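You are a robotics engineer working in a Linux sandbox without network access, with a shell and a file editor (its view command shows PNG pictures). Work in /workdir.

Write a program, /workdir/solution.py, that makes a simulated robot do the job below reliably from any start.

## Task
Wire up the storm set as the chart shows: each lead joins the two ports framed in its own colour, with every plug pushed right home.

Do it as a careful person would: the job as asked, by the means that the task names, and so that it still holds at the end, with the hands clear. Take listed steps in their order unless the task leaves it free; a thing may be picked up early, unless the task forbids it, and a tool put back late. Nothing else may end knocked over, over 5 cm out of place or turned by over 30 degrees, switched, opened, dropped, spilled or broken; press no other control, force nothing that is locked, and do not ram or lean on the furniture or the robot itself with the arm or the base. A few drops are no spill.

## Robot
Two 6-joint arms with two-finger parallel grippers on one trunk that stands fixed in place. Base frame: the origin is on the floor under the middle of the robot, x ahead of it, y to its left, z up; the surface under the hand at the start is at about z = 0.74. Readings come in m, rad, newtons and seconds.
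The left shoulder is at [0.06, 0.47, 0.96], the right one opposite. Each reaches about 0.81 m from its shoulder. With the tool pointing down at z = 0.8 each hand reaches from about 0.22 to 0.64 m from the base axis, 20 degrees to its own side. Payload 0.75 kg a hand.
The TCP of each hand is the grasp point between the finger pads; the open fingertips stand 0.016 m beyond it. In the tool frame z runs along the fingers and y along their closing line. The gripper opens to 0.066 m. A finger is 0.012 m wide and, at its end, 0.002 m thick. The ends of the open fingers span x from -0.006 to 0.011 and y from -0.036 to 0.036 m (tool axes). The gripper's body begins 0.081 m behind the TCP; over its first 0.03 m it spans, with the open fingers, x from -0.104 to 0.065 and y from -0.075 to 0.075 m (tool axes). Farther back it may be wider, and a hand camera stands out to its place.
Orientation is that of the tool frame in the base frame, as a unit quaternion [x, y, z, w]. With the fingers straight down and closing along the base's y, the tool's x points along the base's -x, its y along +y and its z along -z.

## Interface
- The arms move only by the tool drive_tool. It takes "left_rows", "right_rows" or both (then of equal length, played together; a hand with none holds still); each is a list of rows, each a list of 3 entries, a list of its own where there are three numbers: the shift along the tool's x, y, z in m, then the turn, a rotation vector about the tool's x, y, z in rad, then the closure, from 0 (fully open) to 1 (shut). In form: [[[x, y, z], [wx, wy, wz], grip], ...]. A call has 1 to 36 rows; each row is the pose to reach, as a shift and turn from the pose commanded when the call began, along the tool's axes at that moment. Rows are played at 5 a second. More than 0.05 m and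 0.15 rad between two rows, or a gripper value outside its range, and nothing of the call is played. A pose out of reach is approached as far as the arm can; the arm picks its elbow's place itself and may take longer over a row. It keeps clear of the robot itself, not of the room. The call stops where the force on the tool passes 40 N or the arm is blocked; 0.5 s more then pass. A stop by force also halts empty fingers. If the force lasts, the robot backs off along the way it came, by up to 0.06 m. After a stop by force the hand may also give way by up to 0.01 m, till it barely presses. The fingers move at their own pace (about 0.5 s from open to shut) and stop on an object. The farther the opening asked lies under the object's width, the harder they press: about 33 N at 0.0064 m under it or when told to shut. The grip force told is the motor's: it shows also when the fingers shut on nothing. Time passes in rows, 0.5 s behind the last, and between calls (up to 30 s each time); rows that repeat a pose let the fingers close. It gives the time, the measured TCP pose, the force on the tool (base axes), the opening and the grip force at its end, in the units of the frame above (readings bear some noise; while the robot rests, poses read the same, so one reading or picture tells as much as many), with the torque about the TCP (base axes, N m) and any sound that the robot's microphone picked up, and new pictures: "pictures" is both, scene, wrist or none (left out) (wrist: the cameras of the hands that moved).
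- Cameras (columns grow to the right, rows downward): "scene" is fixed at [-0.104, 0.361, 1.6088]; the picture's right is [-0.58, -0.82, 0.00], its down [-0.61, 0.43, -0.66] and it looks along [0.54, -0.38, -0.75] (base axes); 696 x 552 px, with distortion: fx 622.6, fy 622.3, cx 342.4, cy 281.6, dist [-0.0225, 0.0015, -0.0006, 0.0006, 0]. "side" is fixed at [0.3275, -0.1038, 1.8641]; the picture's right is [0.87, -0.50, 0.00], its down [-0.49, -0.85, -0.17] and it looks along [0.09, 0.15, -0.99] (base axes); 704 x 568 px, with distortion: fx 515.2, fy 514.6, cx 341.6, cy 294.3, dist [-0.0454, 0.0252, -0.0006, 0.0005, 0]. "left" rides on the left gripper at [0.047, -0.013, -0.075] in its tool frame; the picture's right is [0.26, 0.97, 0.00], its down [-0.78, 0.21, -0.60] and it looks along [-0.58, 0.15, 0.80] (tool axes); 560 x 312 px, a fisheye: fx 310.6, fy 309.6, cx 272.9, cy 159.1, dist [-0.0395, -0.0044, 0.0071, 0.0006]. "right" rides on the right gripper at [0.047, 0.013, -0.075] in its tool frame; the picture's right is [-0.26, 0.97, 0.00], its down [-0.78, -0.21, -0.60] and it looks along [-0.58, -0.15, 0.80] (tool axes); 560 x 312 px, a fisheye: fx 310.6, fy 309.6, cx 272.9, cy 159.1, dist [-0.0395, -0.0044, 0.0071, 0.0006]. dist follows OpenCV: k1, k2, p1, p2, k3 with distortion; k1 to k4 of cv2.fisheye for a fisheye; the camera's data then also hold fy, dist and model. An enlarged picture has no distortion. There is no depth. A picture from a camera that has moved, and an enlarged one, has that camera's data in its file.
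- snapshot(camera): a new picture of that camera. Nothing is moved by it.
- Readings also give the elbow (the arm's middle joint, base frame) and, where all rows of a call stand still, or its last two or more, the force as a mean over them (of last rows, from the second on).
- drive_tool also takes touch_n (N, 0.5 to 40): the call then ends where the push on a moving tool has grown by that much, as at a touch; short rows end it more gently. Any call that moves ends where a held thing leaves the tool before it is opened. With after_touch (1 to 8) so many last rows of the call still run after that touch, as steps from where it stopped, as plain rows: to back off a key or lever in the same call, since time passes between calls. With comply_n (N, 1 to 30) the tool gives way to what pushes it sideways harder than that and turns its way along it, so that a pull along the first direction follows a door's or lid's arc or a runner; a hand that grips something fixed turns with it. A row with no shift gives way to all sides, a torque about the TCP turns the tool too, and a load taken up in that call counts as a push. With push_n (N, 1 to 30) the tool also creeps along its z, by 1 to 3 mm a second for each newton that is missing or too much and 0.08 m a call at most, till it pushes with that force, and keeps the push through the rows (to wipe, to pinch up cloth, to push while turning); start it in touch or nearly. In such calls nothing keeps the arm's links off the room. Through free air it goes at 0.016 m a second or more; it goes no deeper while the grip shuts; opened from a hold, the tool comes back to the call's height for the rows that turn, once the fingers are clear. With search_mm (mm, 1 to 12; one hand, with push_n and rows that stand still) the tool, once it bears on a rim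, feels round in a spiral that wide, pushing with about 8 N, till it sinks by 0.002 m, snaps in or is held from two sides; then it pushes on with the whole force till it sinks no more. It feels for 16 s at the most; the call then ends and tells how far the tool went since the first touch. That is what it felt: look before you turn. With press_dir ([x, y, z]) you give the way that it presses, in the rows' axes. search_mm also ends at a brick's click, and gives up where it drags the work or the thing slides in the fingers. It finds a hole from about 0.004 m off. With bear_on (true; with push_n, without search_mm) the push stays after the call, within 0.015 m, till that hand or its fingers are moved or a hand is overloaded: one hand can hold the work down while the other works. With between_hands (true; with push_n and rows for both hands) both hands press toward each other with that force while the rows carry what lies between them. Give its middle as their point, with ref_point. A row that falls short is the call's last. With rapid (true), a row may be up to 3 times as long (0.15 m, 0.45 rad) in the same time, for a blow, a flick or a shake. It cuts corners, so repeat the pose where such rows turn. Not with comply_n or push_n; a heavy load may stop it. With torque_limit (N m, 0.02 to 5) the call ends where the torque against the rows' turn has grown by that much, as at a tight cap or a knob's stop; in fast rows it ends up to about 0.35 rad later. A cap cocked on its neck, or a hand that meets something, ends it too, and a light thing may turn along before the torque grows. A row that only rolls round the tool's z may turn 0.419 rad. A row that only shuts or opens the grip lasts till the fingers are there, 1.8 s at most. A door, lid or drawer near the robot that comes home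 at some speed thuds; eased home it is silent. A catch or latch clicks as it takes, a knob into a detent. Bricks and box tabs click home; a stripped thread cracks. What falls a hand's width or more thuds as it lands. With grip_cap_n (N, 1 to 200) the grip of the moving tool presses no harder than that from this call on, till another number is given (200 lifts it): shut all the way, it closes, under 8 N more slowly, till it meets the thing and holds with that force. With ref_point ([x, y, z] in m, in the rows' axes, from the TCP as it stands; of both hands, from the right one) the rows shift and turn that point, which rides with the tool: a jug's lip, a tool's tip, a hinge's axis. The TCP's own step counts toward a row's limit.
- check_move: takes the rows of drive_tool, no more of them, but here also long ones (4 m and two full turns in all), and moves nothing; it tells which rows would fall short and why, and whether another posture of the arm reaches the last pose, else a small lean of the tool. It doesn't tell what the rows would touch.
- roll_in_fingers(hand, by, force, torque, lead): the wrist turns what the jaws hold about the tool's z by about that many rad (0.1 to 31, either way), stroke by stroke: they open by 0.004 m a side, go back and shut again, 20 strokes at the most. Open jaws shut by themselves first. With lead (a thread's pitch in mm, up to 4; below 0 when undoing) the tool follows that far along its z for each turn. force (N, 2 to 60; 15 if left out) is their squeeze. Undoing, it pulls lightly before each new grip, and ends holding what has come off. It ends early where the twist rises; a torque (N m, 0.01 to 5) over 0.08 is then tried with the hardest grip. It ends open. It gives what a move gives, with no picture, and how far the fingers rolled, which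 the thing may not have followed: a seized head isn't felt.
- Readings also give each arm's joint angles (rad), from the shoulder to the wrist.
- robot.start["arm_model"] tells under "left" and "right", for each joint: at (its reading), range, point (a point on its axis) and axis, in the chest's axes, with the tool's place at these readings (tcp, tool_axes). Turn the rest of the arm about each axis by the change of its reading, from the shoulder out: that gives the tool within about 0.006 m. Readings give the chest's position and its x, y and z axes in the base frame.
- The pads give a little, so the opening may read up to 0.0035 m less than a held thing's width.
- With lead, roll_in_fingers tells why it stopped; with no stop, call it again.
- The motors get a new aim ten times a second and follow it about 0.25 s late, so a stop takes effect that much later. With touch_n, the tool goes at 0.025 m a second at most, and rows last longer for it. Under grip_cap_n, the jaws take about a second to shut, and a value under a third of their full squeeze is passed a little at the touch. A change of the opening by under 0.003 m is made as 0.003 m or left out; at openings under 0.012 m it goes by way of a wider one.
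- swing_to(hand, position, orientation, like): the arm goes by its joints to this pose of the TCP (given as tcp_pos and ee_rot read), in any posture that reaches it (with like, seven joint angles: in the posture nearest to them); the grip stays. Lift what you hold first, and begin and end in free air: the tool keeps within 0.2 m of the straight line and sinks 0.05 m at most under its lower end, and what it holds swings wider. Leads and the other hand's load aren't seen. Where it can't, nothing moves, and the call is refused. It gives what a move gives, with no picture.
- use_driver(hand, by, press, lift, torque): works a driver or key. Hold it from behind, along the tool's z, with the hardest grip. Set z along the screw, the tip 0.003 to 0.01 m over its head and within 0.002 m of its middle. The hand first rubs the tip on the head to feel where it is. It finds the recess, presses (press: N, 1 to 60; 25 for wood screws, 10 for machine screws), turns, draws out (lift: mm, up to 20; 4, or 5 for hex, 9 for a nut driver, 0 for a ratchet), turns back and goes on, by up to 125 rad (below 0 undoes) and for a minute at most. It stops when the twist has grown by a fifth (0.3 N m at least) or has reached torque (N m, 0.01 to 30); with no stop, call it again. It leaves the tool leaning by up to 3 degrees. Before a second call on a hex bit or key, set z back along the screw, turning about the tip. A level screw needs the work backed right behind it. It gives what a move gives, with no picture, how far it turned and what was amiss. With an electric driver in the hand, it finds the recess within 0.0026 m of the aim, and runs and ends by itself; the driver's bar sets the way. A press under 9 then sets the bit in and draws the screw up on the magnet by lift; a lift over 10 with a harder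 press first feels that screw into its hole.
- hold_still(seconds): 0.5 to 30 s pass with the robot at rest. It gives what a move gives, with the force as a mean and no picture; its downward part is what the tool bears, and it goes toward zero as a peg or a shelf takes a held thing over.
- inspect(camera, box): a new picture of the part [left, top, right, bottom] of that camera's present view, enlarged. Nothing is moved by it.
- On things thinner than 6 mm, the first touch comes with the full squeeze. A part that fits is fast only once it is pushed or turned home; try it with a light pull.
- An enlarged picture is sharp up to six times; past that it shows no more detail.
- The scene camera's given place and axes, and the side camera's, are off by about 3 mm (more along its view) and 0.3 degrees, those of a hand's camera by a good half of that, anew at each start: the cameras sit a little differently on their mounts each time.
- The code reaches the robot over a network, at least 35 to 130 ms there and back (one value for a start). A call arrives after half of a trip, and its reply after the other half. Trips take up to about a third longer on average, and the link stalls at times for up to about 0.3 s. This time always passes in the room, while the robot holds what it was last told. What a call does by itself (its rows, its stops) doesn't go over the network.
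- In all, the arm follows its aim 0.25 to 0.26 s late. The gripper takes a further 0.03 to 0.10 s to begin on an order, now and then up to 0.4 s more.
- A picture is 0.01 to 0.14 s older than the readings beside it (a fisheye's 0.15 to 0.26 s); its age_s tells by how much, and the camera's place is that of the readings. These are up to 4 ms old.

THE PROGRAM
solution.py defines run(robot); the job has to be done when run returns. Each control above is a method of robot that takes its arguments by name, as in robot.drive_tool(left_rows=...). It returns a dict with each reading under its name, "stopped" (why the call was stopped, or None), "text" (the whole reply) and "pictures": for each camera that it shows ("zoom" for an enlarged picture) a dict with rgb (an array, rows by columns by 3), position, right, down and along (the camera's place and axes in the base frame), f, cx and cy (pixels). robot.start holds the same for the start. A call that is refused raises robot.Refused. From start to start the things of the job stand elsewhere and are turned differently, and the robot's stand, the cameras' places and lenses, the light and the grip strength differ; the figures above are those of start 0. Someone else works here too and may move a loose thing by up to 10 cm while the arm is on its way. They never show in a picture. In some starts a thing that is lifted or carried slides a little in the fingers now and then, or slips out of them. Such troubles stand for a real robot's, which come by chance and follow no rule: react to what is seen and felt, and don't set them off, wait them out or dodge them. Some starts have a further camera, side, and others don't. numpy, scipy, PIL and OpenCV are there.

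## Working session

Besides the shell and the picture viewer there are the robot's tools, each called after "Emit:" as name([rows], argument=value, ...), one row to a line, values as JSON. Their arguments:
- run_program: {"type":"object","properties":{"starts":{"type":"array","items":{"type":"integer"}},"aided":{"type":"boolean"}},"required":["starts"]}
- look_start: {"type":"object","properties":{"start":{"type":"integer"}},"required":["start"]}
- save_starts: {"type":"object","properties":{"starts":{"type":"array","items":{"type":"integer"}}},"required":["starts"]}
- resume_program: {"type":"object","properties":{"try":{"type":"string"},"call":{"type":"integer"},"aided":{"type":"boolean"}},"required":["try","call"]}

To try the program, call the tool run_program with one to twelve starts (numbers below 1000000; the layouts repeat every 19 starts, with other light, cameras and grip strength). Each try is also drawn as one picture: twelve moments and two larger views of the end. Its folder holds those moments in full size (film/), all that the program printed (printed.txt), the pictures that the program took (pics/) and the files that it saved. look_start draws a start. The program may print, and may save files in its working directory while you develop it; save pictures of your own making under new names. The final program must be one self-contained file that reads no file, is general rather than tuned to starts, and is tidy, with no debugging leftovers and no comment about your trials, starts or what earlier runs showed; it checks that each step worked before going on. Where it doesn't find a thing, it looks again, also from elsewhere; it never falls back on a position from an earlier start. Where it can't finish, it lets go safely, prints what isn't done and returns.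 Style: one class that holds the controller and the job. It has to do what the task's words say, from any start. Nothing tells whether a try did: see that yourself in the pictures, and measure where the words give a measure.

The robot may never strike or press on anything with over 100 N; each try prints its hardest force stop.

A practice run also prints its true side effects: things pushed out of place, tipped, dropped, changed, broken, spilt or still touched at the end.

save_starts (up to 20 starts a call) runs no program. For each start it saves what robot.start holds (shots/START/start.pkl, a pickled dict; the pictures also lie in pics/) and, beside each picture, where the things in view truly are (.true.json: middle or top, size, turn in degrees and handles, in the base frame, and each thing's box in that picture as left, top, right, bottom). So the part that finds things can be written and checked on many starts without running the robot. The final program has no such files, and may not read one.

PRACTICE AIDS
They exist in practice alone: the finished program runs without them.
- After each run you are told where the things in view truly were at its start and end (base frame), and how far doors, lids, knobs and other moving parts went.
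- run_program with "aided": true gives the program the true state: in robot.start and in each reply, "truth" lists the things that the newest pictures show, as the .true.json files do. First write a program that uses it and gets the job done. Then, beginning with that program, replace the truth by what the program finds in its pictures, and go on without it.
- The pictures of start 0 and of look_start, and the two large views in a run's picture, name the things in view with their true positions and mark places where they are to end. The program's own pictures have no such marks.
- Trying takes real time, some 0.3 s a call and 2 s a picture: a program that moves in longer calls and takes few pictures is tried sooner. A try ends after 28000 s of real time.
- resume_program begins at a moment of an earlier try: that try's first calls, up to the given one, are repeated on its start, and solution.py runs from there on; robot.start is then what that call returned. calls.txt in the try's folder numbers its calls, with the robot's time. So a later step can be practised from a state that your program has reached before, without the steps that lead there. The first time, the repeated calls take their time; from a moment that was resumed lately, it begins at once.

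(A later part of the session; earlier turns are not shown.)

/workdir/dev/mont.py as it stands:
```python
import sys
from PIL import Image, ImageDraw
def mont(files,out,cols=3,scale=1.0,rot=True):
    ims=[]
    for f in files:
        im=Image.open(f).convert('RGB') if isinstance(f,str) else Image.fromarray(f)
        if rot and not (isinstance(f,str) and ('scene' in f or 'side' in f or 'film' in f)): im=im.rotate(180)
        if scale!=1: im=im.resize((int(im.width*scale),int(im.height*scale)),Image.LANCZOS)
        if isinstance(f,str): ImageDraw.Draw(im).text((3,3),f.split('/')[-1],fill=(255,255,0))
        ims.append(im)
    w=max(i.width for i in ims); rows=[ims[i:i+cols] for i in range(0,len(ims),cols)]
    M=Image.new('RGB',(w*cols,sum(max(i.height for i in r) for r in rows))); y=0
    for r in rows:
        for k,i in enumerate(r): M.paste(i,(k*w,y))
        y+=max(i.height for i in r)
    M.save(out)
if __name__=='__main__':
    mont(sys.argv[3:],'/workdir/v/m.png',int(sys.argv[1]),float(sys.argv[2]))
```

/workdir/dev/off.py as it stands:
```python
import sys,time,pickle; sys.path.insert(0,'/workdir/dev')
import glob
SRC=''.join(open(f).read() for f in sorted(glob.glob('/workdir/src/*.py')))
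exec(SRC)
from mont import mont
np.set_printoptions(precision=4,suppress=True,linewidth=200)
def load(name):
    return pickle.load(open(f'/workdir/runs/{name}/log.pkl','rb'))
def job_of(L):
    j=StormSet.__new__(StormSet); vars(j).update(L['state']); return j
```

Emit:
run_program(starts=[1041,1060,1079,1098,1045,1046,1047,1048,1049,1050,1051,1052])

```text
start 1041: the program ran to its end; ended at 514 s after 377 calls; force stops 0; side effects: none; picture: runs/024_start1041/film.png
truly, at the start (base frame, m): yellow lead middle [0.42, 0.329, 0.743]; yellow round plug middle [0.414, 0.477, 0.747], turned 3.0 degrees; yellow round plug middle [0.427, 0.181, 0.747], turned -178.0 degrees; red lead middle [0.365, 0.246, 0.743]; red round plug middle [0.318, 0.386, 0.747], turned 18.0 degrees; red round plug middle [0.411, 0.105, 0.747], turned -162.0 degrees; white lead middle [0.413, -0.138, 0.743]; white flat plug middle [0.4, 0.037, 0.747], turned 4.0 degrees; white round plug middle [0.426, -0.313, 0.747], turned -176.0 degrees; blue lead middle [0.334, -0.13, 0.743]; blue flat plug middle [0.341, 0.058, 0.747], turned -2.0 degrees; blue round plug middle [0.327, -0.318, 0.747], turned 178.0 degrees; green lead middle [0.31, -0.234, 0.743]; green flat plug middle [0.289, -0.032, 0.747], turned 6.0 degrees; green round plug middle [0.331, -0.436, 0.747], turned -174.0 degrees
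truly, at the end (base frame, m): yellow lead middle [0.383, 0.351, 0.769]; yellow round plug middle [0.461, 0.415, 0.78], turned -90.0 degrees; yellow round plug middle [0.461, 0.302, 0.78], turned -90.0 degrees; red lead middle [0.39, 0.19, 0.76]; red round plug middle [0.461, 0.248, 0.78], turned -90.0 degrees; red round plug middle [0.461, 0.155, 0.78], turned -90.0 degrees; white lead middle [0.383, -0.013, 0.762]; white flat plug middle [0.46, 0.095, 0.78], turned -90.0 degrees; white round plug middle [0.461, -0.11, 0.78], turned -90.0 degrees; blue lead middle [0.387, -0.087, 0.767]; blue flat plug middle [0.46, 0.045, 0.78], turned -90.0 degrees; blue round plug middle [0.461, -0.215, 0.78], turned -90.0 degrees; green lead middle [0.399, -0.164, 0.771]; green flat plug middle [0.46, -0.005, 0.78], turned -90.0 degrees; green round plug middle [0.461, -0.325, 0.78], turned -90.0 degrees
All plugs are home.

start 1060: the program ran to its end; ended at 706 s after 531 calls; force stops 0; side effects: none; picture: runs/024_start1060/film.png
truly, at the start (base frame, m): yellow lead middle [0.42, 0.329, 0.743]; yellow round plug middle [0.414, 0.477, 0.747], turned 3.0 degrees; yellow round plug middle [0.427, 0.181, 0.747], turned -178.0 degrees; red lead middle [0.365, 0.246, 0.743]; red round plug middle [0.318, 0.386, 0.747], turned 18.0 degrees; red round plug middle [0.411, 0.105, 0.747], turned -162.0 degrees; white lead middle [0.413, -0.138, 0.743]; white flat plug middle [0.4, 0.037, 0.747], turned 4.0 degrees; white round plug middle [0.426, -0.313, 0.747], turned -176.0 degrees; blue lead middle [0.334, -0.13, 0.743]; blue flat plug middle [0.341, 0.058, 0.747], turned -2.0 degrees; blue round plug middle [0.327, -0.318, 0.747], turned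 178.0 degrees; green lead middle [0.31, -0.234, 0.743]; green flat plug middle [0.289, -0.032, 0.747], turned 6.0 degrees; green round plug middle [0.331, -0.436, 0.747], turned -174.0 degrees
truly, at the end (base frame, m): yellow lead middle [0.384, 0.351, 0.768]; yellow round plug middle [0.461, 0.415, 0.78], turned -90.0 degrees; yellow round plug middle [0.461, 0.302, 0.78], turned -90.0 degrees; red lead middle [0.387, 0.191, 0.76]; red round plug middle [0.461, 0.248, 0.78], turned -90.0 degrees; red round plug middle [0.461, 0.155, 0.78], turned -90.0 degrees; white lead middle [0.382, -0.013, 0.766]; white flat plug middle [0.461, 0.095, 0.78], turned -90.0 degrees; white round plug middle [0.46, -0.11, 0.781], turned -90.0 degrees; blue lead middle [0.385, -0.079, 0.766]; blue flat plug middle [0.461, 0.045, 0.78], turned -90.0 degrees; blue round plug middle [0.461, -0.215, 0.78], turned -90.0 degrees; green lead middle [0.398, -0.163, 0.773]; green flat plug middle [0.46, -0.006, 0.78], turned -89.0 degrees; green round plug middle [0.461, -0.325, 0.78], turned -90.0 degrees
Setback: the white lead has moved out of reach
Setback: the white lead has moved out of reach
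Setback: the white cord is not between the fingers
All plugs are home.

start 1079: the program ran to its end; ended at 538 s after 387 calls; force stops 0; side effects: none; picture: runs/024_start1079/film.png
truly, at the start (base frame, m): yellow lead middle [0.42, 0.329, 0.743]; yellow round plug middle [0.414, 0.477, 0.747], turned 3.0 degrees; yellow round plug middle [0.427, 0.181, 0.747], turned -177.0 degrees; red lead middle [0.365, 0.246, 0.743]; red round plug middle [0.318, 0.386, 0.747], turned 18.0 degrees; red round plug middle [0.411, 0.105, 0.747], turned -162.0 degrees; white lead middle [0.413, -0.138, 0.743]; white flat plug middle [0.4, 0.037, 0.747], turned 4.0 degrees; white round plug middle [0.426, -0.313, 0.747], turned -176.0 degrees; blue lead middle [0.334, -0.13, 0.743]; blue flat plug middle [0.341, 0.058, 0.747], turned -2.0 degrees; blue round plug middle [0.327, -0.318, 0.747], turned 178.0 degrees; green lead middle [0.31, -0.234, 0.743]; green flat plug middle [0.289, -0.032, 0.747], turned 6.0 degrees; green round plug middle [0.331, -0.436, 0.747], turned -174.0 degrees
truly, at the end (base frame, m): yellow lead middle [0.383, 0.351, 0.769]; yellow round plug middle [0.461, 0.415, 0.78], turned -90.0 degrees; yellow round plug middle [0.461, 0.302, 0.78], turned -90.0 degrees; red lead middle [0.384, 0.192, 0.761]; red round plug middle [0.461, 0.248, 0.78], turned -90.0 degrees; red round plug middle [0.461, 0.155, 0.78], turned -90.0 degrees; white lead middle [0.383, -0.013, 0.761]; white flat plug middle [0.461, 0.095, 0.78], turned -90.0 degrees; white round plug middle [0.461, -0.11, 0.779], turned -90.0 degrees; blue lead middle [0.387, -0.088, 0.767]; blue flat plug middle [0.46, 0.045, 0.78], turned -90.0 degrees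; blue round plug middle [0.461, -0.215, 0.78], turned -89.0 degrees; green lead middle [0.399, -0.164, 0.77]; green flat plug middle [0.46, -0.006, 0.78], turned -89.0 degrees; green round plug middle [0.461, -0.325, 0.78], turned -90.0 degrees
All plugs are home.

start 1098: the program ran to its end; ended at 507 s after 376 calls; force stops 0; side effects: none; picture: runs/024_start1098/film.png
truly, at the start (base frame, m): yellow lead middle [0.42, 0.329, 0.743]; yellow round plug middle [0.414, 0.477, 0.747], turned 3.0 degrees; yellow round plug middle [0.427, 0.181, 0.747], turned -178.0 degrees; red lead middle [0.365, 0.246, 0.743]; red round plug middle [0.318, 0.386, 0.747], turned 18.0 degrees; red round plug middle [0.411, 0.105, 0.747], turned -162.0 degrees; white lead middle [0.413, -0.138, 0.743]; white flat plug middle [0.4, 0.037, 0.747], turned 4.0 degrees; white round plug middle [0.426, -0.313, 0.747], turned -176.0 degrees; blue lead middle [0.334, -0.13, 0.743]; blue flat plug middle [0.341, 0.058, 0.747], turned -2.0 degrees; blue round plug middle [0.327, -0.318, 0.747], turned 178.0 degrees; green lead middle [0.31, -0.234, 0.743]; green flat plug middle [0.289, -0.032, 0.747], turned 6.0 degrees; green round plug middle [0.331, -0.436, 0.747], turned -174.0 degrees
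truly, at the end (base frame, m): yellow lead middle [0.383, 0.353, 0.769]; yellow round plug middle [0.461, 0.415, 0.78], turned -90.0 degrees; yellow round plug middle [0.461, 0.302, 0.78], turned -90.0 degrees; red lead middle [0.383, 0.194, 0.762]; red round plug middle [0.461, 0.248, 0.78], turned -91.0 degrees; red round plug middle [0.461, 0.155, 0.78], turned -90.0 degrees; white lead middle [0.382, -0.013, 0.762]; white flat plug middle [0.46, 0.095, 0.78], turned -90.0 degrees; white round plug middle [0.461, -0.11, 0.78], turned -90.0 degrees; blue lead middle [0.387, -0.087, 0.767]; blue flat plug middle [0.46, 0.045, 0.78], turned -90.0 degrees; blue round plug middle [0.461, -0.215, 0.78], turned -90.0 degrees; green lead middle [0.399, -0.164, 0.77]; green flat plug middle [0.46, -0.005, 0.78], turned -90.0 degrees; green round plug middle [0.461, -0.325, 0.78], turned -90.0 degrees
All plugs are home.

start 1045: the program ran to its end; ended at 599 s after 434 calls; force stops 0; side effects: none; picture: runs/024_start1045/film.png
truly, at the start (base frame, m): yellow lead middle [0.476, 0.256, 0.743]; yellow round plug middle [0.474, 0.404, 0.747], turned 1.0 degrees; yellow round plug middle [0.478, 0.108, 0.747], turned -179.0 degrees; red lead middle [0.326, 0.181, 0.743]; red round plug middle [0.343, 0.328, 0.747], turned -6.0 degrees; red round plug middle [0.31, 0.033, 0.747], turned 174.0 degrees; white lead middle [0.47, -0.193, 0.744]; white flat plug middle [0.428, -0.022, 0.747], turned 10.0 degrees; white round plug middle [0.497, -0.367, 0.747], turned 180.0 degrees; blue lead middle [0.467, -0.168, 0.743]; blue flat plug middle [0.494, 0.016, 0.747], turned -5.0 degrees; blue round plug middle [0.443, -0.352, 0.747], turned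 178.0 degrees; green lead middle [0.356, -0.196, 0.743]; green flat plug middle [0.354, 0.007, 0.747], turned 0.0 degrees; green round plug middle [0.357, -0.399, 0.747], turned -180.0 degrees
truly, at the end (base frame, m): yellow lead middle [0.433, 0.352, 0.769]; yellow round plug middle [0.511, 0.415, 0.78], turned -90.0 degrees; yellow round plug middle [0.511, 0.302, 0.78], turned -90.0 degrees; red lead middle [0.432, 0.193, 0.769]; red round plug middle [0.511, 0.248, 0.78], turned -90.0 degrees; red round plug middle [0.511, 0.155, 0.78], turned -90.0 degrees; white lead middle [0.432, -0.015, 0.765]; white flat plug middle [0.511, 0.095, 0.78], turned -90.0 degrees; white round plug middle [0.511, -0.11, 0.78], turned -90.0 degrees; blue lead middle [0.44, -0.089, 0.763]; blue flat plug middle [0.51, 0.045, 0.78], turned -90.0 degrees; blue round plug middle [0.511, -0.215, 0.78], turned -90.0 degrees; green lead middle [0.449, -0.165, 0.773]; green flat plug middle [0.51, -0.006, 0.78], turned -89.0 degrees; green round plug middle [0.511, -0.325, 0.78], turned -90.0 degrees
Setback: the green cord is not where it was seen
Setback: the green cord is not where it was seen
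All plugs are home.

start 1046: the program ran to its end; ended at 548 s after 406 calls; force stops 0; side effects: none; picture: runs/024_start1046/film.png
truly, at the start (base frame, m): yellow lead middle [0.422, 0.192, 0.743]; yellow round plug middle [0.43, 0.34, 0.747], turned -3.0 degrees; yellow round plug middle [0.415, 0.044, 0.747], turned 177.0 degrees; red lead middle [0.296, 0.156, 0.743]; red round plug middle [0.319, 0.303, 0.747], turned -9.0 degrees; red round plug middle [0.272, 0.01, 0.747], turned 171.0 degrees; white lead middle [0.431, -0.242, 0.743]; white flat plug middle [0.433, -0.067, 0.747], turned -1.0 degrees; white round plug middle [0.43, -0.418, 0.747], turned 179.0 degrees; blue lead middle [0.378, -0.193, 0.744]; blue flat plug middle [0.358, -0.01, 0.747], turned 9.0 degrees; blue round plug middle [0.444, -0.353, 0.747], turned -135.0 degrees; green lead middle [0.355, -0.3, 0.744]; green flat plug middle [0.311, -0.104, 0.747], turned 17.0 degrees; green round plug middle [0.379, -0.501, 0.747], turned -170.0 degrees; wiring chart middle [0.706, -0.059, 0.928], turned -79.0 degrees
truly, at the end (base frame, m): yellow lead middle [0.383, 0.302, 0.769]; yellow round plug middle [0.461, 0.365, 0.78], turned -90.0 degrees; yellow round plug middle [0.461, 0.252, 0.78], turned -90.0 degrees; red lead middle [0.381, 0.142, 0.769]; red round plug middle [0.461, 0.198, 0.78], turned -90.0 degrees; red round plug middle [0.461, 0.105, 0.78], turned -90.0 degrees; white lead middle [0.384, -0.065, 0.758]; white flat plug middle [0.46, 0.045, 0.78], turned -90.0 degrees; white round plug middle [0.461, -0.16, 0.78], turned -90.0 degrees; blue lead middle [0.388, -0.138, 0.765]; blue flat plug middle [0.46, -0.005, 0.78], turned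 -90.0 degrees; blue round plug middle [0.461, -0.265, 0.78], turned -90.0 degrees; green lead middle [0.399, -0.214, 0.769]; green flat plug middle [0.46, -0.055, 0.78], turned -89.0 degrees; green round plug middle [0.461, -0.375, 0.78], turned -90.0 degrees
All plugs are home.

start 1047: the program ran to its end; ended at 468 s after 348 calls; force stops 0; side effects: none; picture: runs/024_start1047/film.png
truly, at the start (base frame, m): yellow lead middle [0.352, 0.19, 0.743]; yellow round plug middle [0.392, 0.333, 0.747], turned -15.0 degrees; yellow round plug middle [0.313, 0.047, 0.747], turned 165.0 degrees; red lead middle [0.482, 0.334, 0.743]; red round plug middle [0.508, 0.48, 0.747], turned -10.0 degrees; red round plug middle [0.456, 0.188, 0.747], turned 170.0 degrees; white lead middle [0.469, -0.181, 0.743]; white flat plug middle [0.468, -0.005, 0.747], turned 0.0 degrees; white round plug middle [0.47, -0.356, 0.747], turned -180.0 degrees; blue lead middle [0.415, -0.273, 0.743]; blue flat plug middle [0.365, -0.093, 0.747], turned 18.0 degrees; blue round plug middle [0.457, -0.456, 0.747], turned -167.0 degrees; green lead middle [0.386, -0.222, 0.744]; green flat plug middle [0.418, -0.026, 0.747], turned -1.0 degrees; green round plug middle [0.353, -0.418, 0.747], turned 176.0 degrees
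truly, at the end (base frame, m): yellow lead middle [0.433, 0.302, 0.769]; yellow round plug middle [0.511, 0.365, 0.78], turned -90.0 degrees; yellow round plug middle [0.511, 0.252, 0.78], turned -90.0 degrees; red lead middle [0.431, 0.145, 0.766]; red round plug middle [0.511, 0.198, 0.78], turned -90.0 degrees; red round plug middle [0.511, 0.105, 0.78], turned -90.0 degrees; white lead middle [0.433, -0.063, 0.76]; white flat plug middle [0.51, 0.045, 0.78], turned -90.0 degrees; white round plug middle [0.511, -0.16, 0.78], turned -90.0 degrees; blue lead middle [0.437, -0.136, 0.764]; blue flat plug middle [0.51, -0.005, 0.78], turned -89.0 degrees; blue round plug middle [0.511, -0.265, 0.78], turned -90.0 degrees; green lead middle [0.45, -0.214, 0.769]; green flat plug middle [0.51, -0.055, 0.78], turned -90.0 degrees; green round plug middle [0.511, -0.375, 0.78], turned -90.0 degrees
All plugs are home.

start 1048: the program ran to its end; ended at 607 s after 472 calls; force stops 0; side effects: none; picture: runs/024_start1048/film.png
truly, at the start (base frame, m): yellow lead middle [0.403, 0.311, 0.743]; yellow round plug middle [0.378, 0.457, 0.747], turned 10.0 degrees; yellow round plug middle [0.428, 0.165, 0.747], turned -170.0 degrees; red lead middle [0.272, 0.296, 0.743]; red round plug middle [0.282, 0.444, 0.747], turned -4.0 degrees; red round plug middle [0.262, 0.148, 0.747], turned 176.0 degrees; white lead middle [0.423, -0.121, 0.743]; white flat plug middle [0.436, 0.054, 0.747], turned -4.0 degrees; white round plug middle [0.411, -0.296, 0.747], turned 176.0 degrees; blue lead middle [0.362, -0.088, 0.743]; blue flat plug middle [0.356, 0.1, 0.747], turned 2.0 degrees; blue round plug middle [0.367, -0.276, 0.747], turned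 -178.0 degrees; green lead middle [0.339, -0.206, 0.743]; green flat plug middle [0.284, -0.011, 0.747], turned 16.0 degrees; green round plug middle [0.395, -0.402, 0.747], turned -164.0 degrees
truly, at the end (base frame, m): yellow lead middle [0.383, 0.402, 0.769]; yellow round plug middle [0.461, 0.465, 0.78], turned -90.0 degrees; yellow round plug middle [0.461, 0.352, 0.78], turned -90.0 degrees; red lead middle [0.381, 0.243, 0.768]; red round plug middle [0.461, 0.298, 0.78], turned -90.0 degrees; red round plug middle [0.461, 0.205, 0.78], turned -90.0 degrees; white lead middle [0.383, 0.035, 0.766]; white flat plug middle [0.46, 0.145, 0.78], turned -90.0 degrees; white round plug middle [0.461, -0.06, 0.78], turned -90.0 degrees; blue lead middle [0.387, -0.037, 0.767]; blue flat plug middle [0.461, 0.095, 0.78], turned -90.0 degrees; blue round plug middle [0.461, -0.165, 0.78], turned -90.0 degrees; green lead middle [0.4, -0.114, 0.768]; green flat plug middle [0.46, 0.044, 0.78], turned -89.0 degrees; green round plug middle [0.461, -0.275, 0.78], turned -90.0 degrees
All plugs are home.

start 1049: the program ran to its end; ended at 515 s after 379 calls; force stops 0; side effects: none; picture: runs/024_start1049/film.png
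truly, at the start (base frame, m): yellow lead middle [0.406, 0.27, 0.743]; yellow round plug middle [0.452, 0.41, 0.747], turned -18.0 degrees; yellow round plug middle [0.36, 0.129, 0.747], turned 162.0 degrees; red lead middle [0.3, 0.219, 0.743]; red round plug middle [0.295, 0.367, 0.747], turned 2.0 degrees; red round plug middle [0.305, 0.071, 0.747], turned -178.0 degrees; white lead middle [0.445, -0.275, 0.743]; white flat plug middle [0.444, -0.099, 0.747], turned 0.0 degrees; white round plug middle [0.446, -0.45, 0.747], turned -180.0 degrees; blue lead middle [0.382, -0.095, 0.743]; blue flat plug middle [0.429, 0.087, 0.747], turned -15.0 degrees; blue round plug middle [0.335, -0.277, 0.747], turned 165.0 degrees; green lead middle [0.306, -0.215, 0.743]; green flat plug middle [0.312, -0.012, 0.747], turned -2.0 degrees; green round plug middle [0.3, -0.418, 0.747], turned 178.0 degrees; wiring chart middle [0.695, 0.046, 0.928], turned -77.0 degrees
truly, at the end (base frame, m): yellow lead middle [0.383, 0.302, 0.77]; yellow round plug middle [0.461, 0.365, 0.78], turned -90.0 degrees; yellow round plug middle [0.461, 0.252, 0.78], turned -90.0 degrees; red lead middle [0.381, 0.144, 0.768]; red round plug middle [0.461, 0.198, 0.78], turned -91.0 degrees; red round plug middle [0.461, 0.105, 0.78], turned -90.0 degrees; white lead middle [0.383, -0.063, 0.76]; white flat plug middle [0.46, 0.045, 0.78], turned -90.0 degrees; white round plug middle [0.461, -0.16, 0.78], turned -90.0 degrees; blue lead middle [0.387, -0.137, 0.765]; blue flat plug middle [0.46, -0.005, 0.78], turned -90.0 degrees; blue round plug middle [0.461, -0.265, 0.78], turned -90.0 degrees; green lead middle [0.399, -0.214, 0.772]; green flat plug middle [0.46, -0.055, 0.78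], turned -90.0 degrees; green round plug middle [0.461, -0.375, 0.78], turned -90.0 degrees
All plugs are home.

start 1050: the program ran to its end; ended at 509 s after 381 calls; force stops 0; side effects: none; picture: runs/024_start1050/film.png
truly, at the start (base frame, m): yellow lead middle [0.328, 0.163, 0.743]; yellow round plug middle [0.329, 0.311, 0.747], turned 0.0 degrees; yellow round plug middle [0.327, 0.015, 0.747], turned 180.0 degrees; red lead middle [0.25, 0.116, 0.743]; red round plug middle [0.248, 0.265, 0.747], turned 1.0 degrees; red round plug middle [0.252, -0.032, 0.747], turned -179.0 degrees; white lead middle [0.358, -0.336, 0.743]; white flat plug middle [0.371, -0.161, 0.747], turned -4.0 degrees; white round plug middle [0.345, -0.511, 0.747], turned 176.0 degrees; blue lead middle [0.279, -0.318, 0.743]; blue flat plug middle [0.283, -0.13, 0.747], turned -1.0 degrees; blue round plug middle [0.275, -0.506, 0.747], turned 179.0 degrees; green lead middle [0.224, -0.25, 0.743]; green flat plug middle [0.217, -0.047, 0.747], turned 2.0 degrees; green round plug middle [0.23, -0.453, 0.747], turned -178.0 degrees; wiring chart middle [0.68, -0.05, 0.928], turned -94.0 degrees
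truly, at the end (base frame, m): yellow lead middle [0.333, 0.213, 0.768]; yellow round plug middle [0.411, 0.265, 0.78], turned -90.0 degrees; yellow round plug middle [0.411, 0.152, 0.78], turned -90.0 degrees; red lead middle [0.331, 0.043, 0.768]; red round plug middle [0.411, 0.098, 0.78], turned -90.0 degrees; red round plug middle [0.411, 0.005, 0.78], turned -90.0 degrees; white lead middle [0.333, -0.164, 0.761]; white flat plug middle [0.41, -0.055, 0.78], turned -90.0 degrees; white round plug middle [0.411, -0.26, 0.78], turned -89.0 degrees; blue lead middle [0.337, -0.237, 0.766]; blue flat plug middle [0.41, -0.105, 0.78], turned -90.0 degrees; blue round plug middle [0.411, -0.365, 0.78], turned -90.0 degrees; green lead middle [0.349, -0.315, 0.772]; green flat plug middle [0.41, -0.155, 0.78], turned -90.0 degrees; green round plug middle [0.411, -0.475, 0.78], turned -90.0 degrees
All plugs are home.

start 1051: the program ran to its end; ended at 538 s after 396 calls; force stops 0; side effects: none; picture: runs/024_start1051/film.png
truly, at the start (base frame, m): yellow lead middle [0.476, 0.351, 0.743]; yellow round plug middle [0.465, 0.499, 0.747], turned 4.0 degrees; yellow round plug middle [0.488, 0.203, 0.747], turned -176.0 degrees; red lead middle [0.4, 0.306, 0.743]; red round plug middle [0.414, 0.454, 0.747], turned -5.0 degrees; red round plug middle [0.386, 0.159, 0.747], turned 175.0 degrees; white lead middle [0.467, -0.139, 0.743]; white flat plug middle [0.441, 0.035, 0.747], turned 9.0 degrees; white round plug middle [0.493, -0.313, 0.747], turned -171.0 degrees; blue lead middle [0.391, -0.2, 0.743]; blue flat plug middle [0.402, -0.012, 0.747], turned -3.0 degrees; blue round plug middle [0.379, -0.388, 0.747], turned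 177.0 degrees; green lead middle [0.319, -0.198, 0.743]; green flat plug middle [0.332, 0.004, 0.747], turned -4.0 degrees; green round plug middle [0.307, -0.401, 0.747], turned 176.0 degrees
truly, at the end (base frame, m): yellow lead middle [0.433, 0.352, 0.769]; yellow round plug middle [0.511, 0.415, 0.78], turned -90.0 degrees; yellow round plug middle [0.511, 0.302, 0.78], turned -90.0 degrees; red lead middle [0.431, 0.195, 0.767]; red round plug middle [0.511, 0.248, 0.78], turned -90.0 degrees; red round plug middle [0.511, 0.155, 0.78], turned -90.0 degrees; white lead middle [0.433, -0.013, 0.762]; white flat plug middle [0.511, 0.095, 0.78], turned -90.0 degrees; white round plug middle [0.511, -0.11, 0.78], turned -90.0 degrees; blue lead middle [0.437, -0.087, 0.766]; blue flat plug middle [0.511, 0.045, 0.78], turned -90.0 degrees; blue round plug middle [0.511, -0.215, 0.78], turned -90.0 degrees; green lead middle [0.449, -0.165, 0.772]; green flat plug middle [0.51, -0.006, 0.78], turned -89.0 degrees; green round plug middle [0.511, -0.325, 0.78], turned -90.0 degrees
All plugs are home.

start 1052: the program ran to its end; ended at 501 s after 377 calls; force stops 0; side effects: none; picture: runs/024_start1052/film.png
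truly, at the start (base frame, m): yellow lead middle [0.458, 0.34, 0.744]; yellow round plug middle [0.512, 0.475, 0.747], turned -19.0 degrees; yellow round plug middle [0.428, 0.194, 0.747], turned 164.0 degrees; red lead middle [0.341, 0.288, 0.743]; red round plug middle [0.354, 0.436, 0.747], turned -5.0 degrees; red round plug middle [0.328, 0.14, 0.747], turned 175.0 degrees; white lead middle [0.435, -0.102, 0.743]; white flat plug middle [0.427, 0.073, 0.747], turned 3.0 degrees; white round plug middle [0.444, -0.278, 0.747], turned -177.0 degrees; blue lead middle [0.345, -0.206, 0.743]; blue flat plug middle [0.343, -0.018, 0.747], turned 0.0 degrees; blue round plug middle [0.346, -0.395, 0.747], turned -180.0 degrees; green lead middle [0.389, -0.27, 0.743]; green flat plug middle [0.406, -0.068, 0.747], turned -5.0 degrees; green round plug middle [0.372, -0.473, 0.747], turned 175.0 degrees
truly, at the end (base frame, m): yellow lead middle [0.386, 0.321, 0.771]; yellow round plug middle [0.461, 0.365, 0.78], turned -90.0 degrees; yellow round plug middle [0.461, 0.252, 0.78], turned -90.0 degrees; red lead middle [0.381, 0.144, 0.767]; red round plug middle [0.461, 0.198, 0.78], turned -90.0 degrees; red round plug middle [0.461, 0.105, 0.78], turned -90.0 degrees; white lead middle [0.383, -0.063, 0.76]; white flat plug middle [0.46, 0.045, 0.78], turned -90.0 degrees; white round plug middle [0.461, -0.16, 0.78], turned -89.0 degrees; blue lead middle [0.387, -0.137, 0.766]; blue flat plug middle [0.46, -0.005, 0.78], turned -90.0 degrees; blue round plug middle [0.461, -0.265, 0.78], turned -90.0 degrees; green lead middle [0.399, -0.214, 0.769]; green flat plug middle [0.46, -0.056, 0.78], turned -89.0 degrees; green round plug middle [0.461, -0.375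, 0.78], turned -90.0 degrees
All plugs are home.
```

```bash
cd /workdir; cat dev/pics.py; ls runs/024_start1045 | head; cat runs/024_start1045/printed.txt; head -5 runs/024_start1045/calls.txt; awk '{print $0}' runs/024_start1045/calls.txt | cut -c1-110 | sed -n 40,434p | grep -n "" | grep -i inspect | wc -l; cat dev/replay.py
```

```text
import sys,glob,cv2,numpy as np
sys.path.insert(0,'/workdir/dev')
from mont import mont
d='/workdir/runs/%s/pics/'%sys.argv[1]; sc=float(sys.argv[3]); cols=int(sys.argv[4])
want=set()
for part in sys.argv[2].split(','):
    a,_,b=part.partition('-'); want|=set(range(int(a),int(b or a)+1))
ims=[]
for f in sorted(glob.glob(d+'*_zoom.png')):
    n=int(f.split('/')[-1].split('_')[0])
    if n in want:
        im=cv2.imread(f)[:,:,::-1].copy(); im=cv2.resize(im,(560,560))[::-1,::-1].copy(); cv2.putText(im,str(n),(5,40),0,1.4,(255,255,0),3); ims.append(im[::-1,::-1].copy())
print(len(ims)); mont(ims,'/workdir/v/show.png',cols,sc)
calls.txt
film
film.png
pics
printed.txt
solution.py
Setback: the green cord is not where it was seen
Setback: the green cord is not where it was seen
All plugs are home.
1 1.5 s swing_to
2 3.5 s swing_to
3 4.2 s drive_tool
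4 4.3 s inspect
5 4.4 s inspect
88
exec(open('/workdir/dev/off.py').read())
import json,os
def pics(run):
    out=[]
    for f in sorted(glob.glob('/workdir/runs/%s/pics/*_zoom.png'%run)):
        d=json.load(open(f[:-3]+'json')); d['rgb']=cv2.imread(f)[:,:,::-1].copy(); d['n']=int(os.path.basename(f).split('_')[0]); out.append(d)
    return out
class Rob:
    class Refused(Exception): pass
    def __init__(s,start,P): s.start=start; s.P=P; s.i=0
    def inspect(s,camera,box): s.i+=1; return dict(pictures=dict(zoom=s.P[s.i-1]))
class Rep(StormSet):
    def swing(s,*a): pass
    def play(s,*a,**k): pass
    def travel(s,*a): pass
def replay(run):
    f='/workdir/runs/%s/rep.pkl'%run; P=pics(run)
    start=pickle.load(open('/workdir/shots/%s/start.pkl'%run.split('start')[1],'rb'))
    j=Rep(Rob(start,P))
    if os.path.exists(f): vars(j).update(pickle.load(open(f,'rb')))
    else:
        j.start_map(j.find_ports()); pickle.dump({k:v for k,v in vars(j).items() if k!='robot'},open(f,'wb'))
    def view(n,hand):
        j.robot.i=[p['n'] for p in P].index(n); return j.look(hand)
    return j,view
```

Emit:
save_starts(starts=[1045,1060])

```text
shots/1045: start.pkl, pics/000_scene.true.json, pics/000_right.true.json, pics/000_left.true.json, pics/000_side.true.json
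shots/1060: start.pkl, pics/000_scene.true.json, pics/000_right.true.json, pics/000_left.true.json, pics/000_side.true.json
```

View /workdir/runs/024_start1060/film.png

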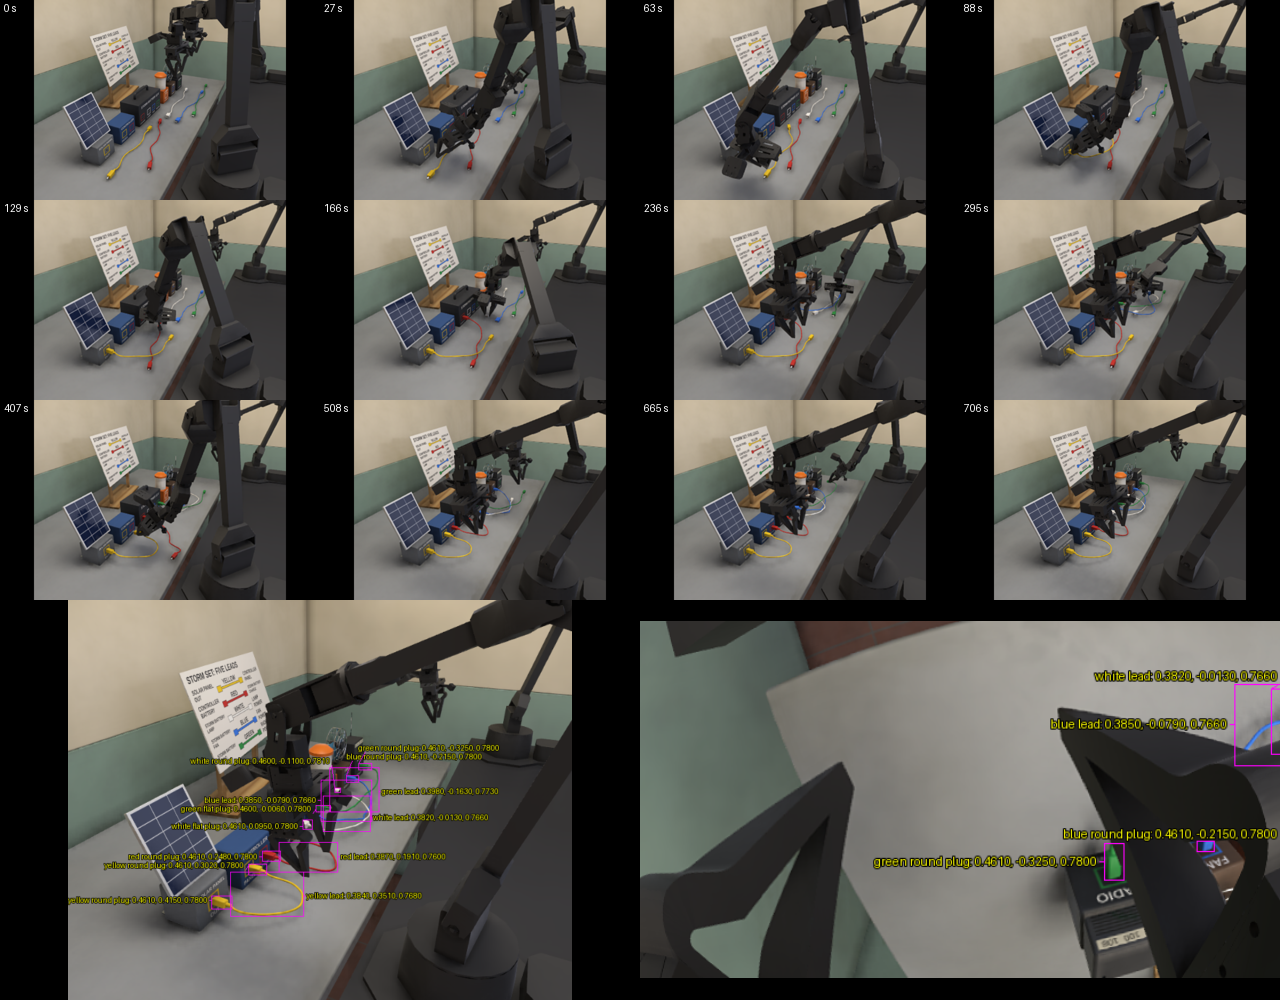

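```bash
cd /workdir; ls runs/024_start1045/pics/*_zoom.png | sed 's/.*\///;s/_zoom.png//' | tr '\n' ' '; echo; ls runs/024_start1060/pics/*_zoom.png | sed 's/.*\///;s/_zoom.png//' | tr '\n' ' '; python3 dev/pics.py 024_start1045 45-600 0.25 11
```

```text
004 005 008 009 011 012 014 015 018 019 021 022 025 026 029 030 032 033 035 036 039 041 043 045 048 050 067 069 078 080 094 097 099 108 110 124 126 129 137 139 151 154 156 164 166 180 182 184 190 198 201 215 217 223 230 233 240 242 254 256 258 264 272 274 279 287 289 296 298 306 308 319 322 324 326 328 330 332 338 345 347 355 357 368 370 373 380 382 393 396 398 409 411 419 421 432 434 437 444 446 458 460 463 465 467 468 470 472 474 476 478 
004 005 008 009 011 012 014 015 018 019 021 022 025 026 029 030 032 033 035 036 039 041 043 045 049 051 057 066 069 078 080 094 097 099 113 115 124 126 138 141 143 149 157 160 162 164 167 169 177 179 191 193 196 204 206 217 220 222 227 235 237 245 247 259 261 263 273 275 277 283 290 292 298 305 306 309 310 312 313 315 316 318 320 328 330 341 343 346 353 355 367 369 371 376 383 386 393 395 406 408 411 413 414 416 418 420 422 424 428 437 439 443 452 454 455 457 458 460 461 463 464 467 469 474 481 483 493 495 508 510 512 520 522 534 536 538 546 548 560 562 564 566 568 570 571 573 575 578 580 88
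```

View /workdir/v/show.png

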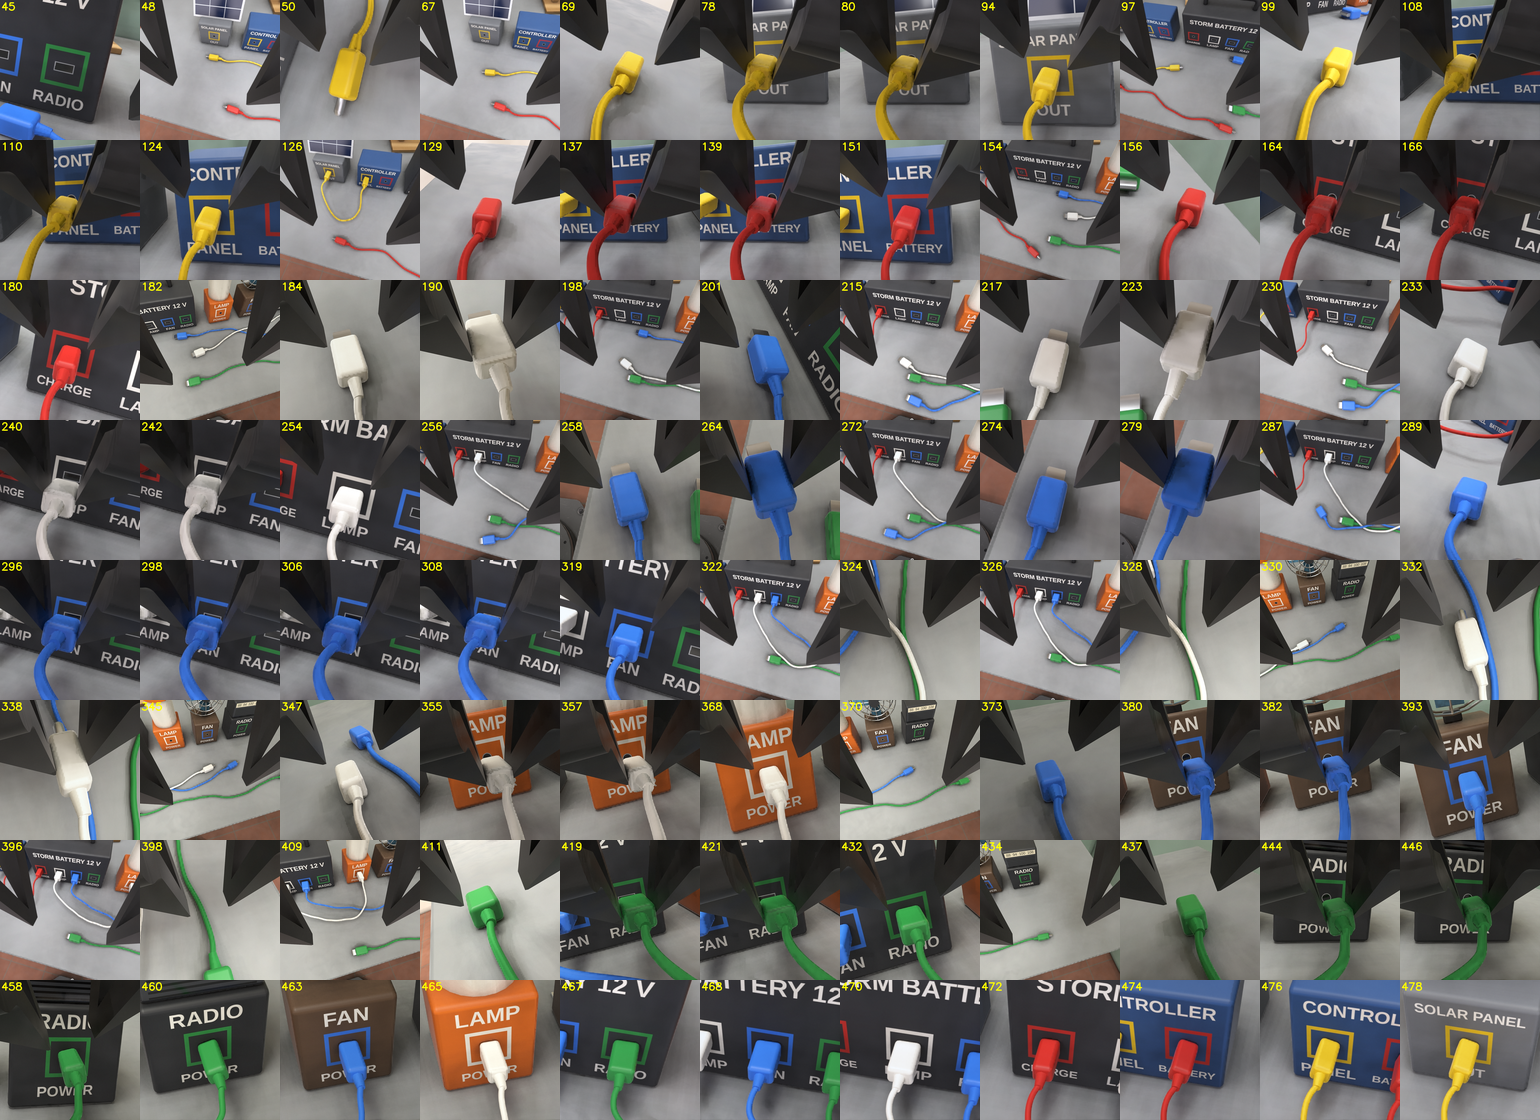

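```bash
cd /workdir; python3 dev/pics.py 024_start1060 406-500 0.35 8
```

```text
30
```

View /workdir/v/show.png

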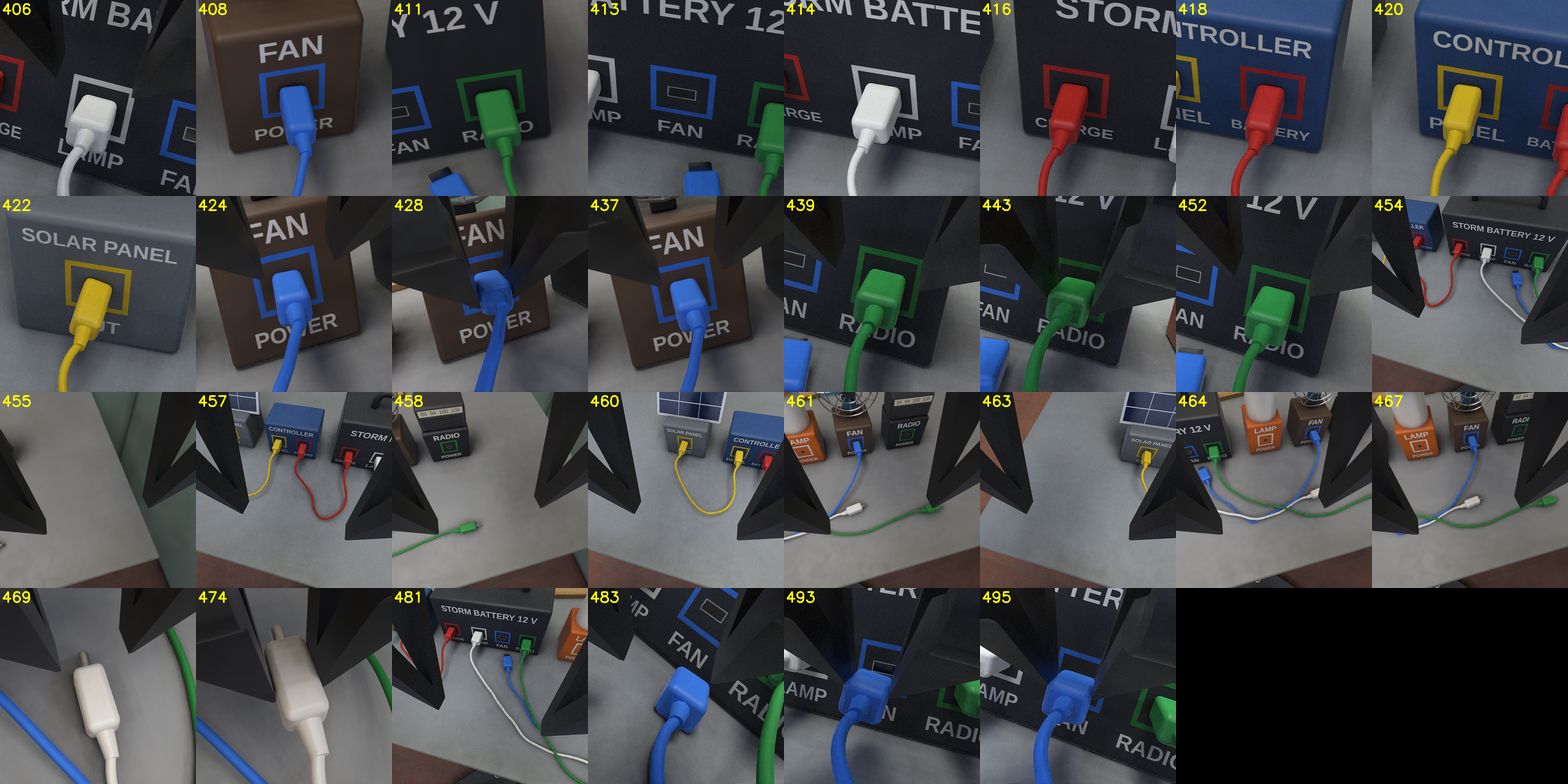

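```bash
cd /workdir; python3 dev/pics.py 024_start1060 138-406 0.28 10
```

```text
61
```

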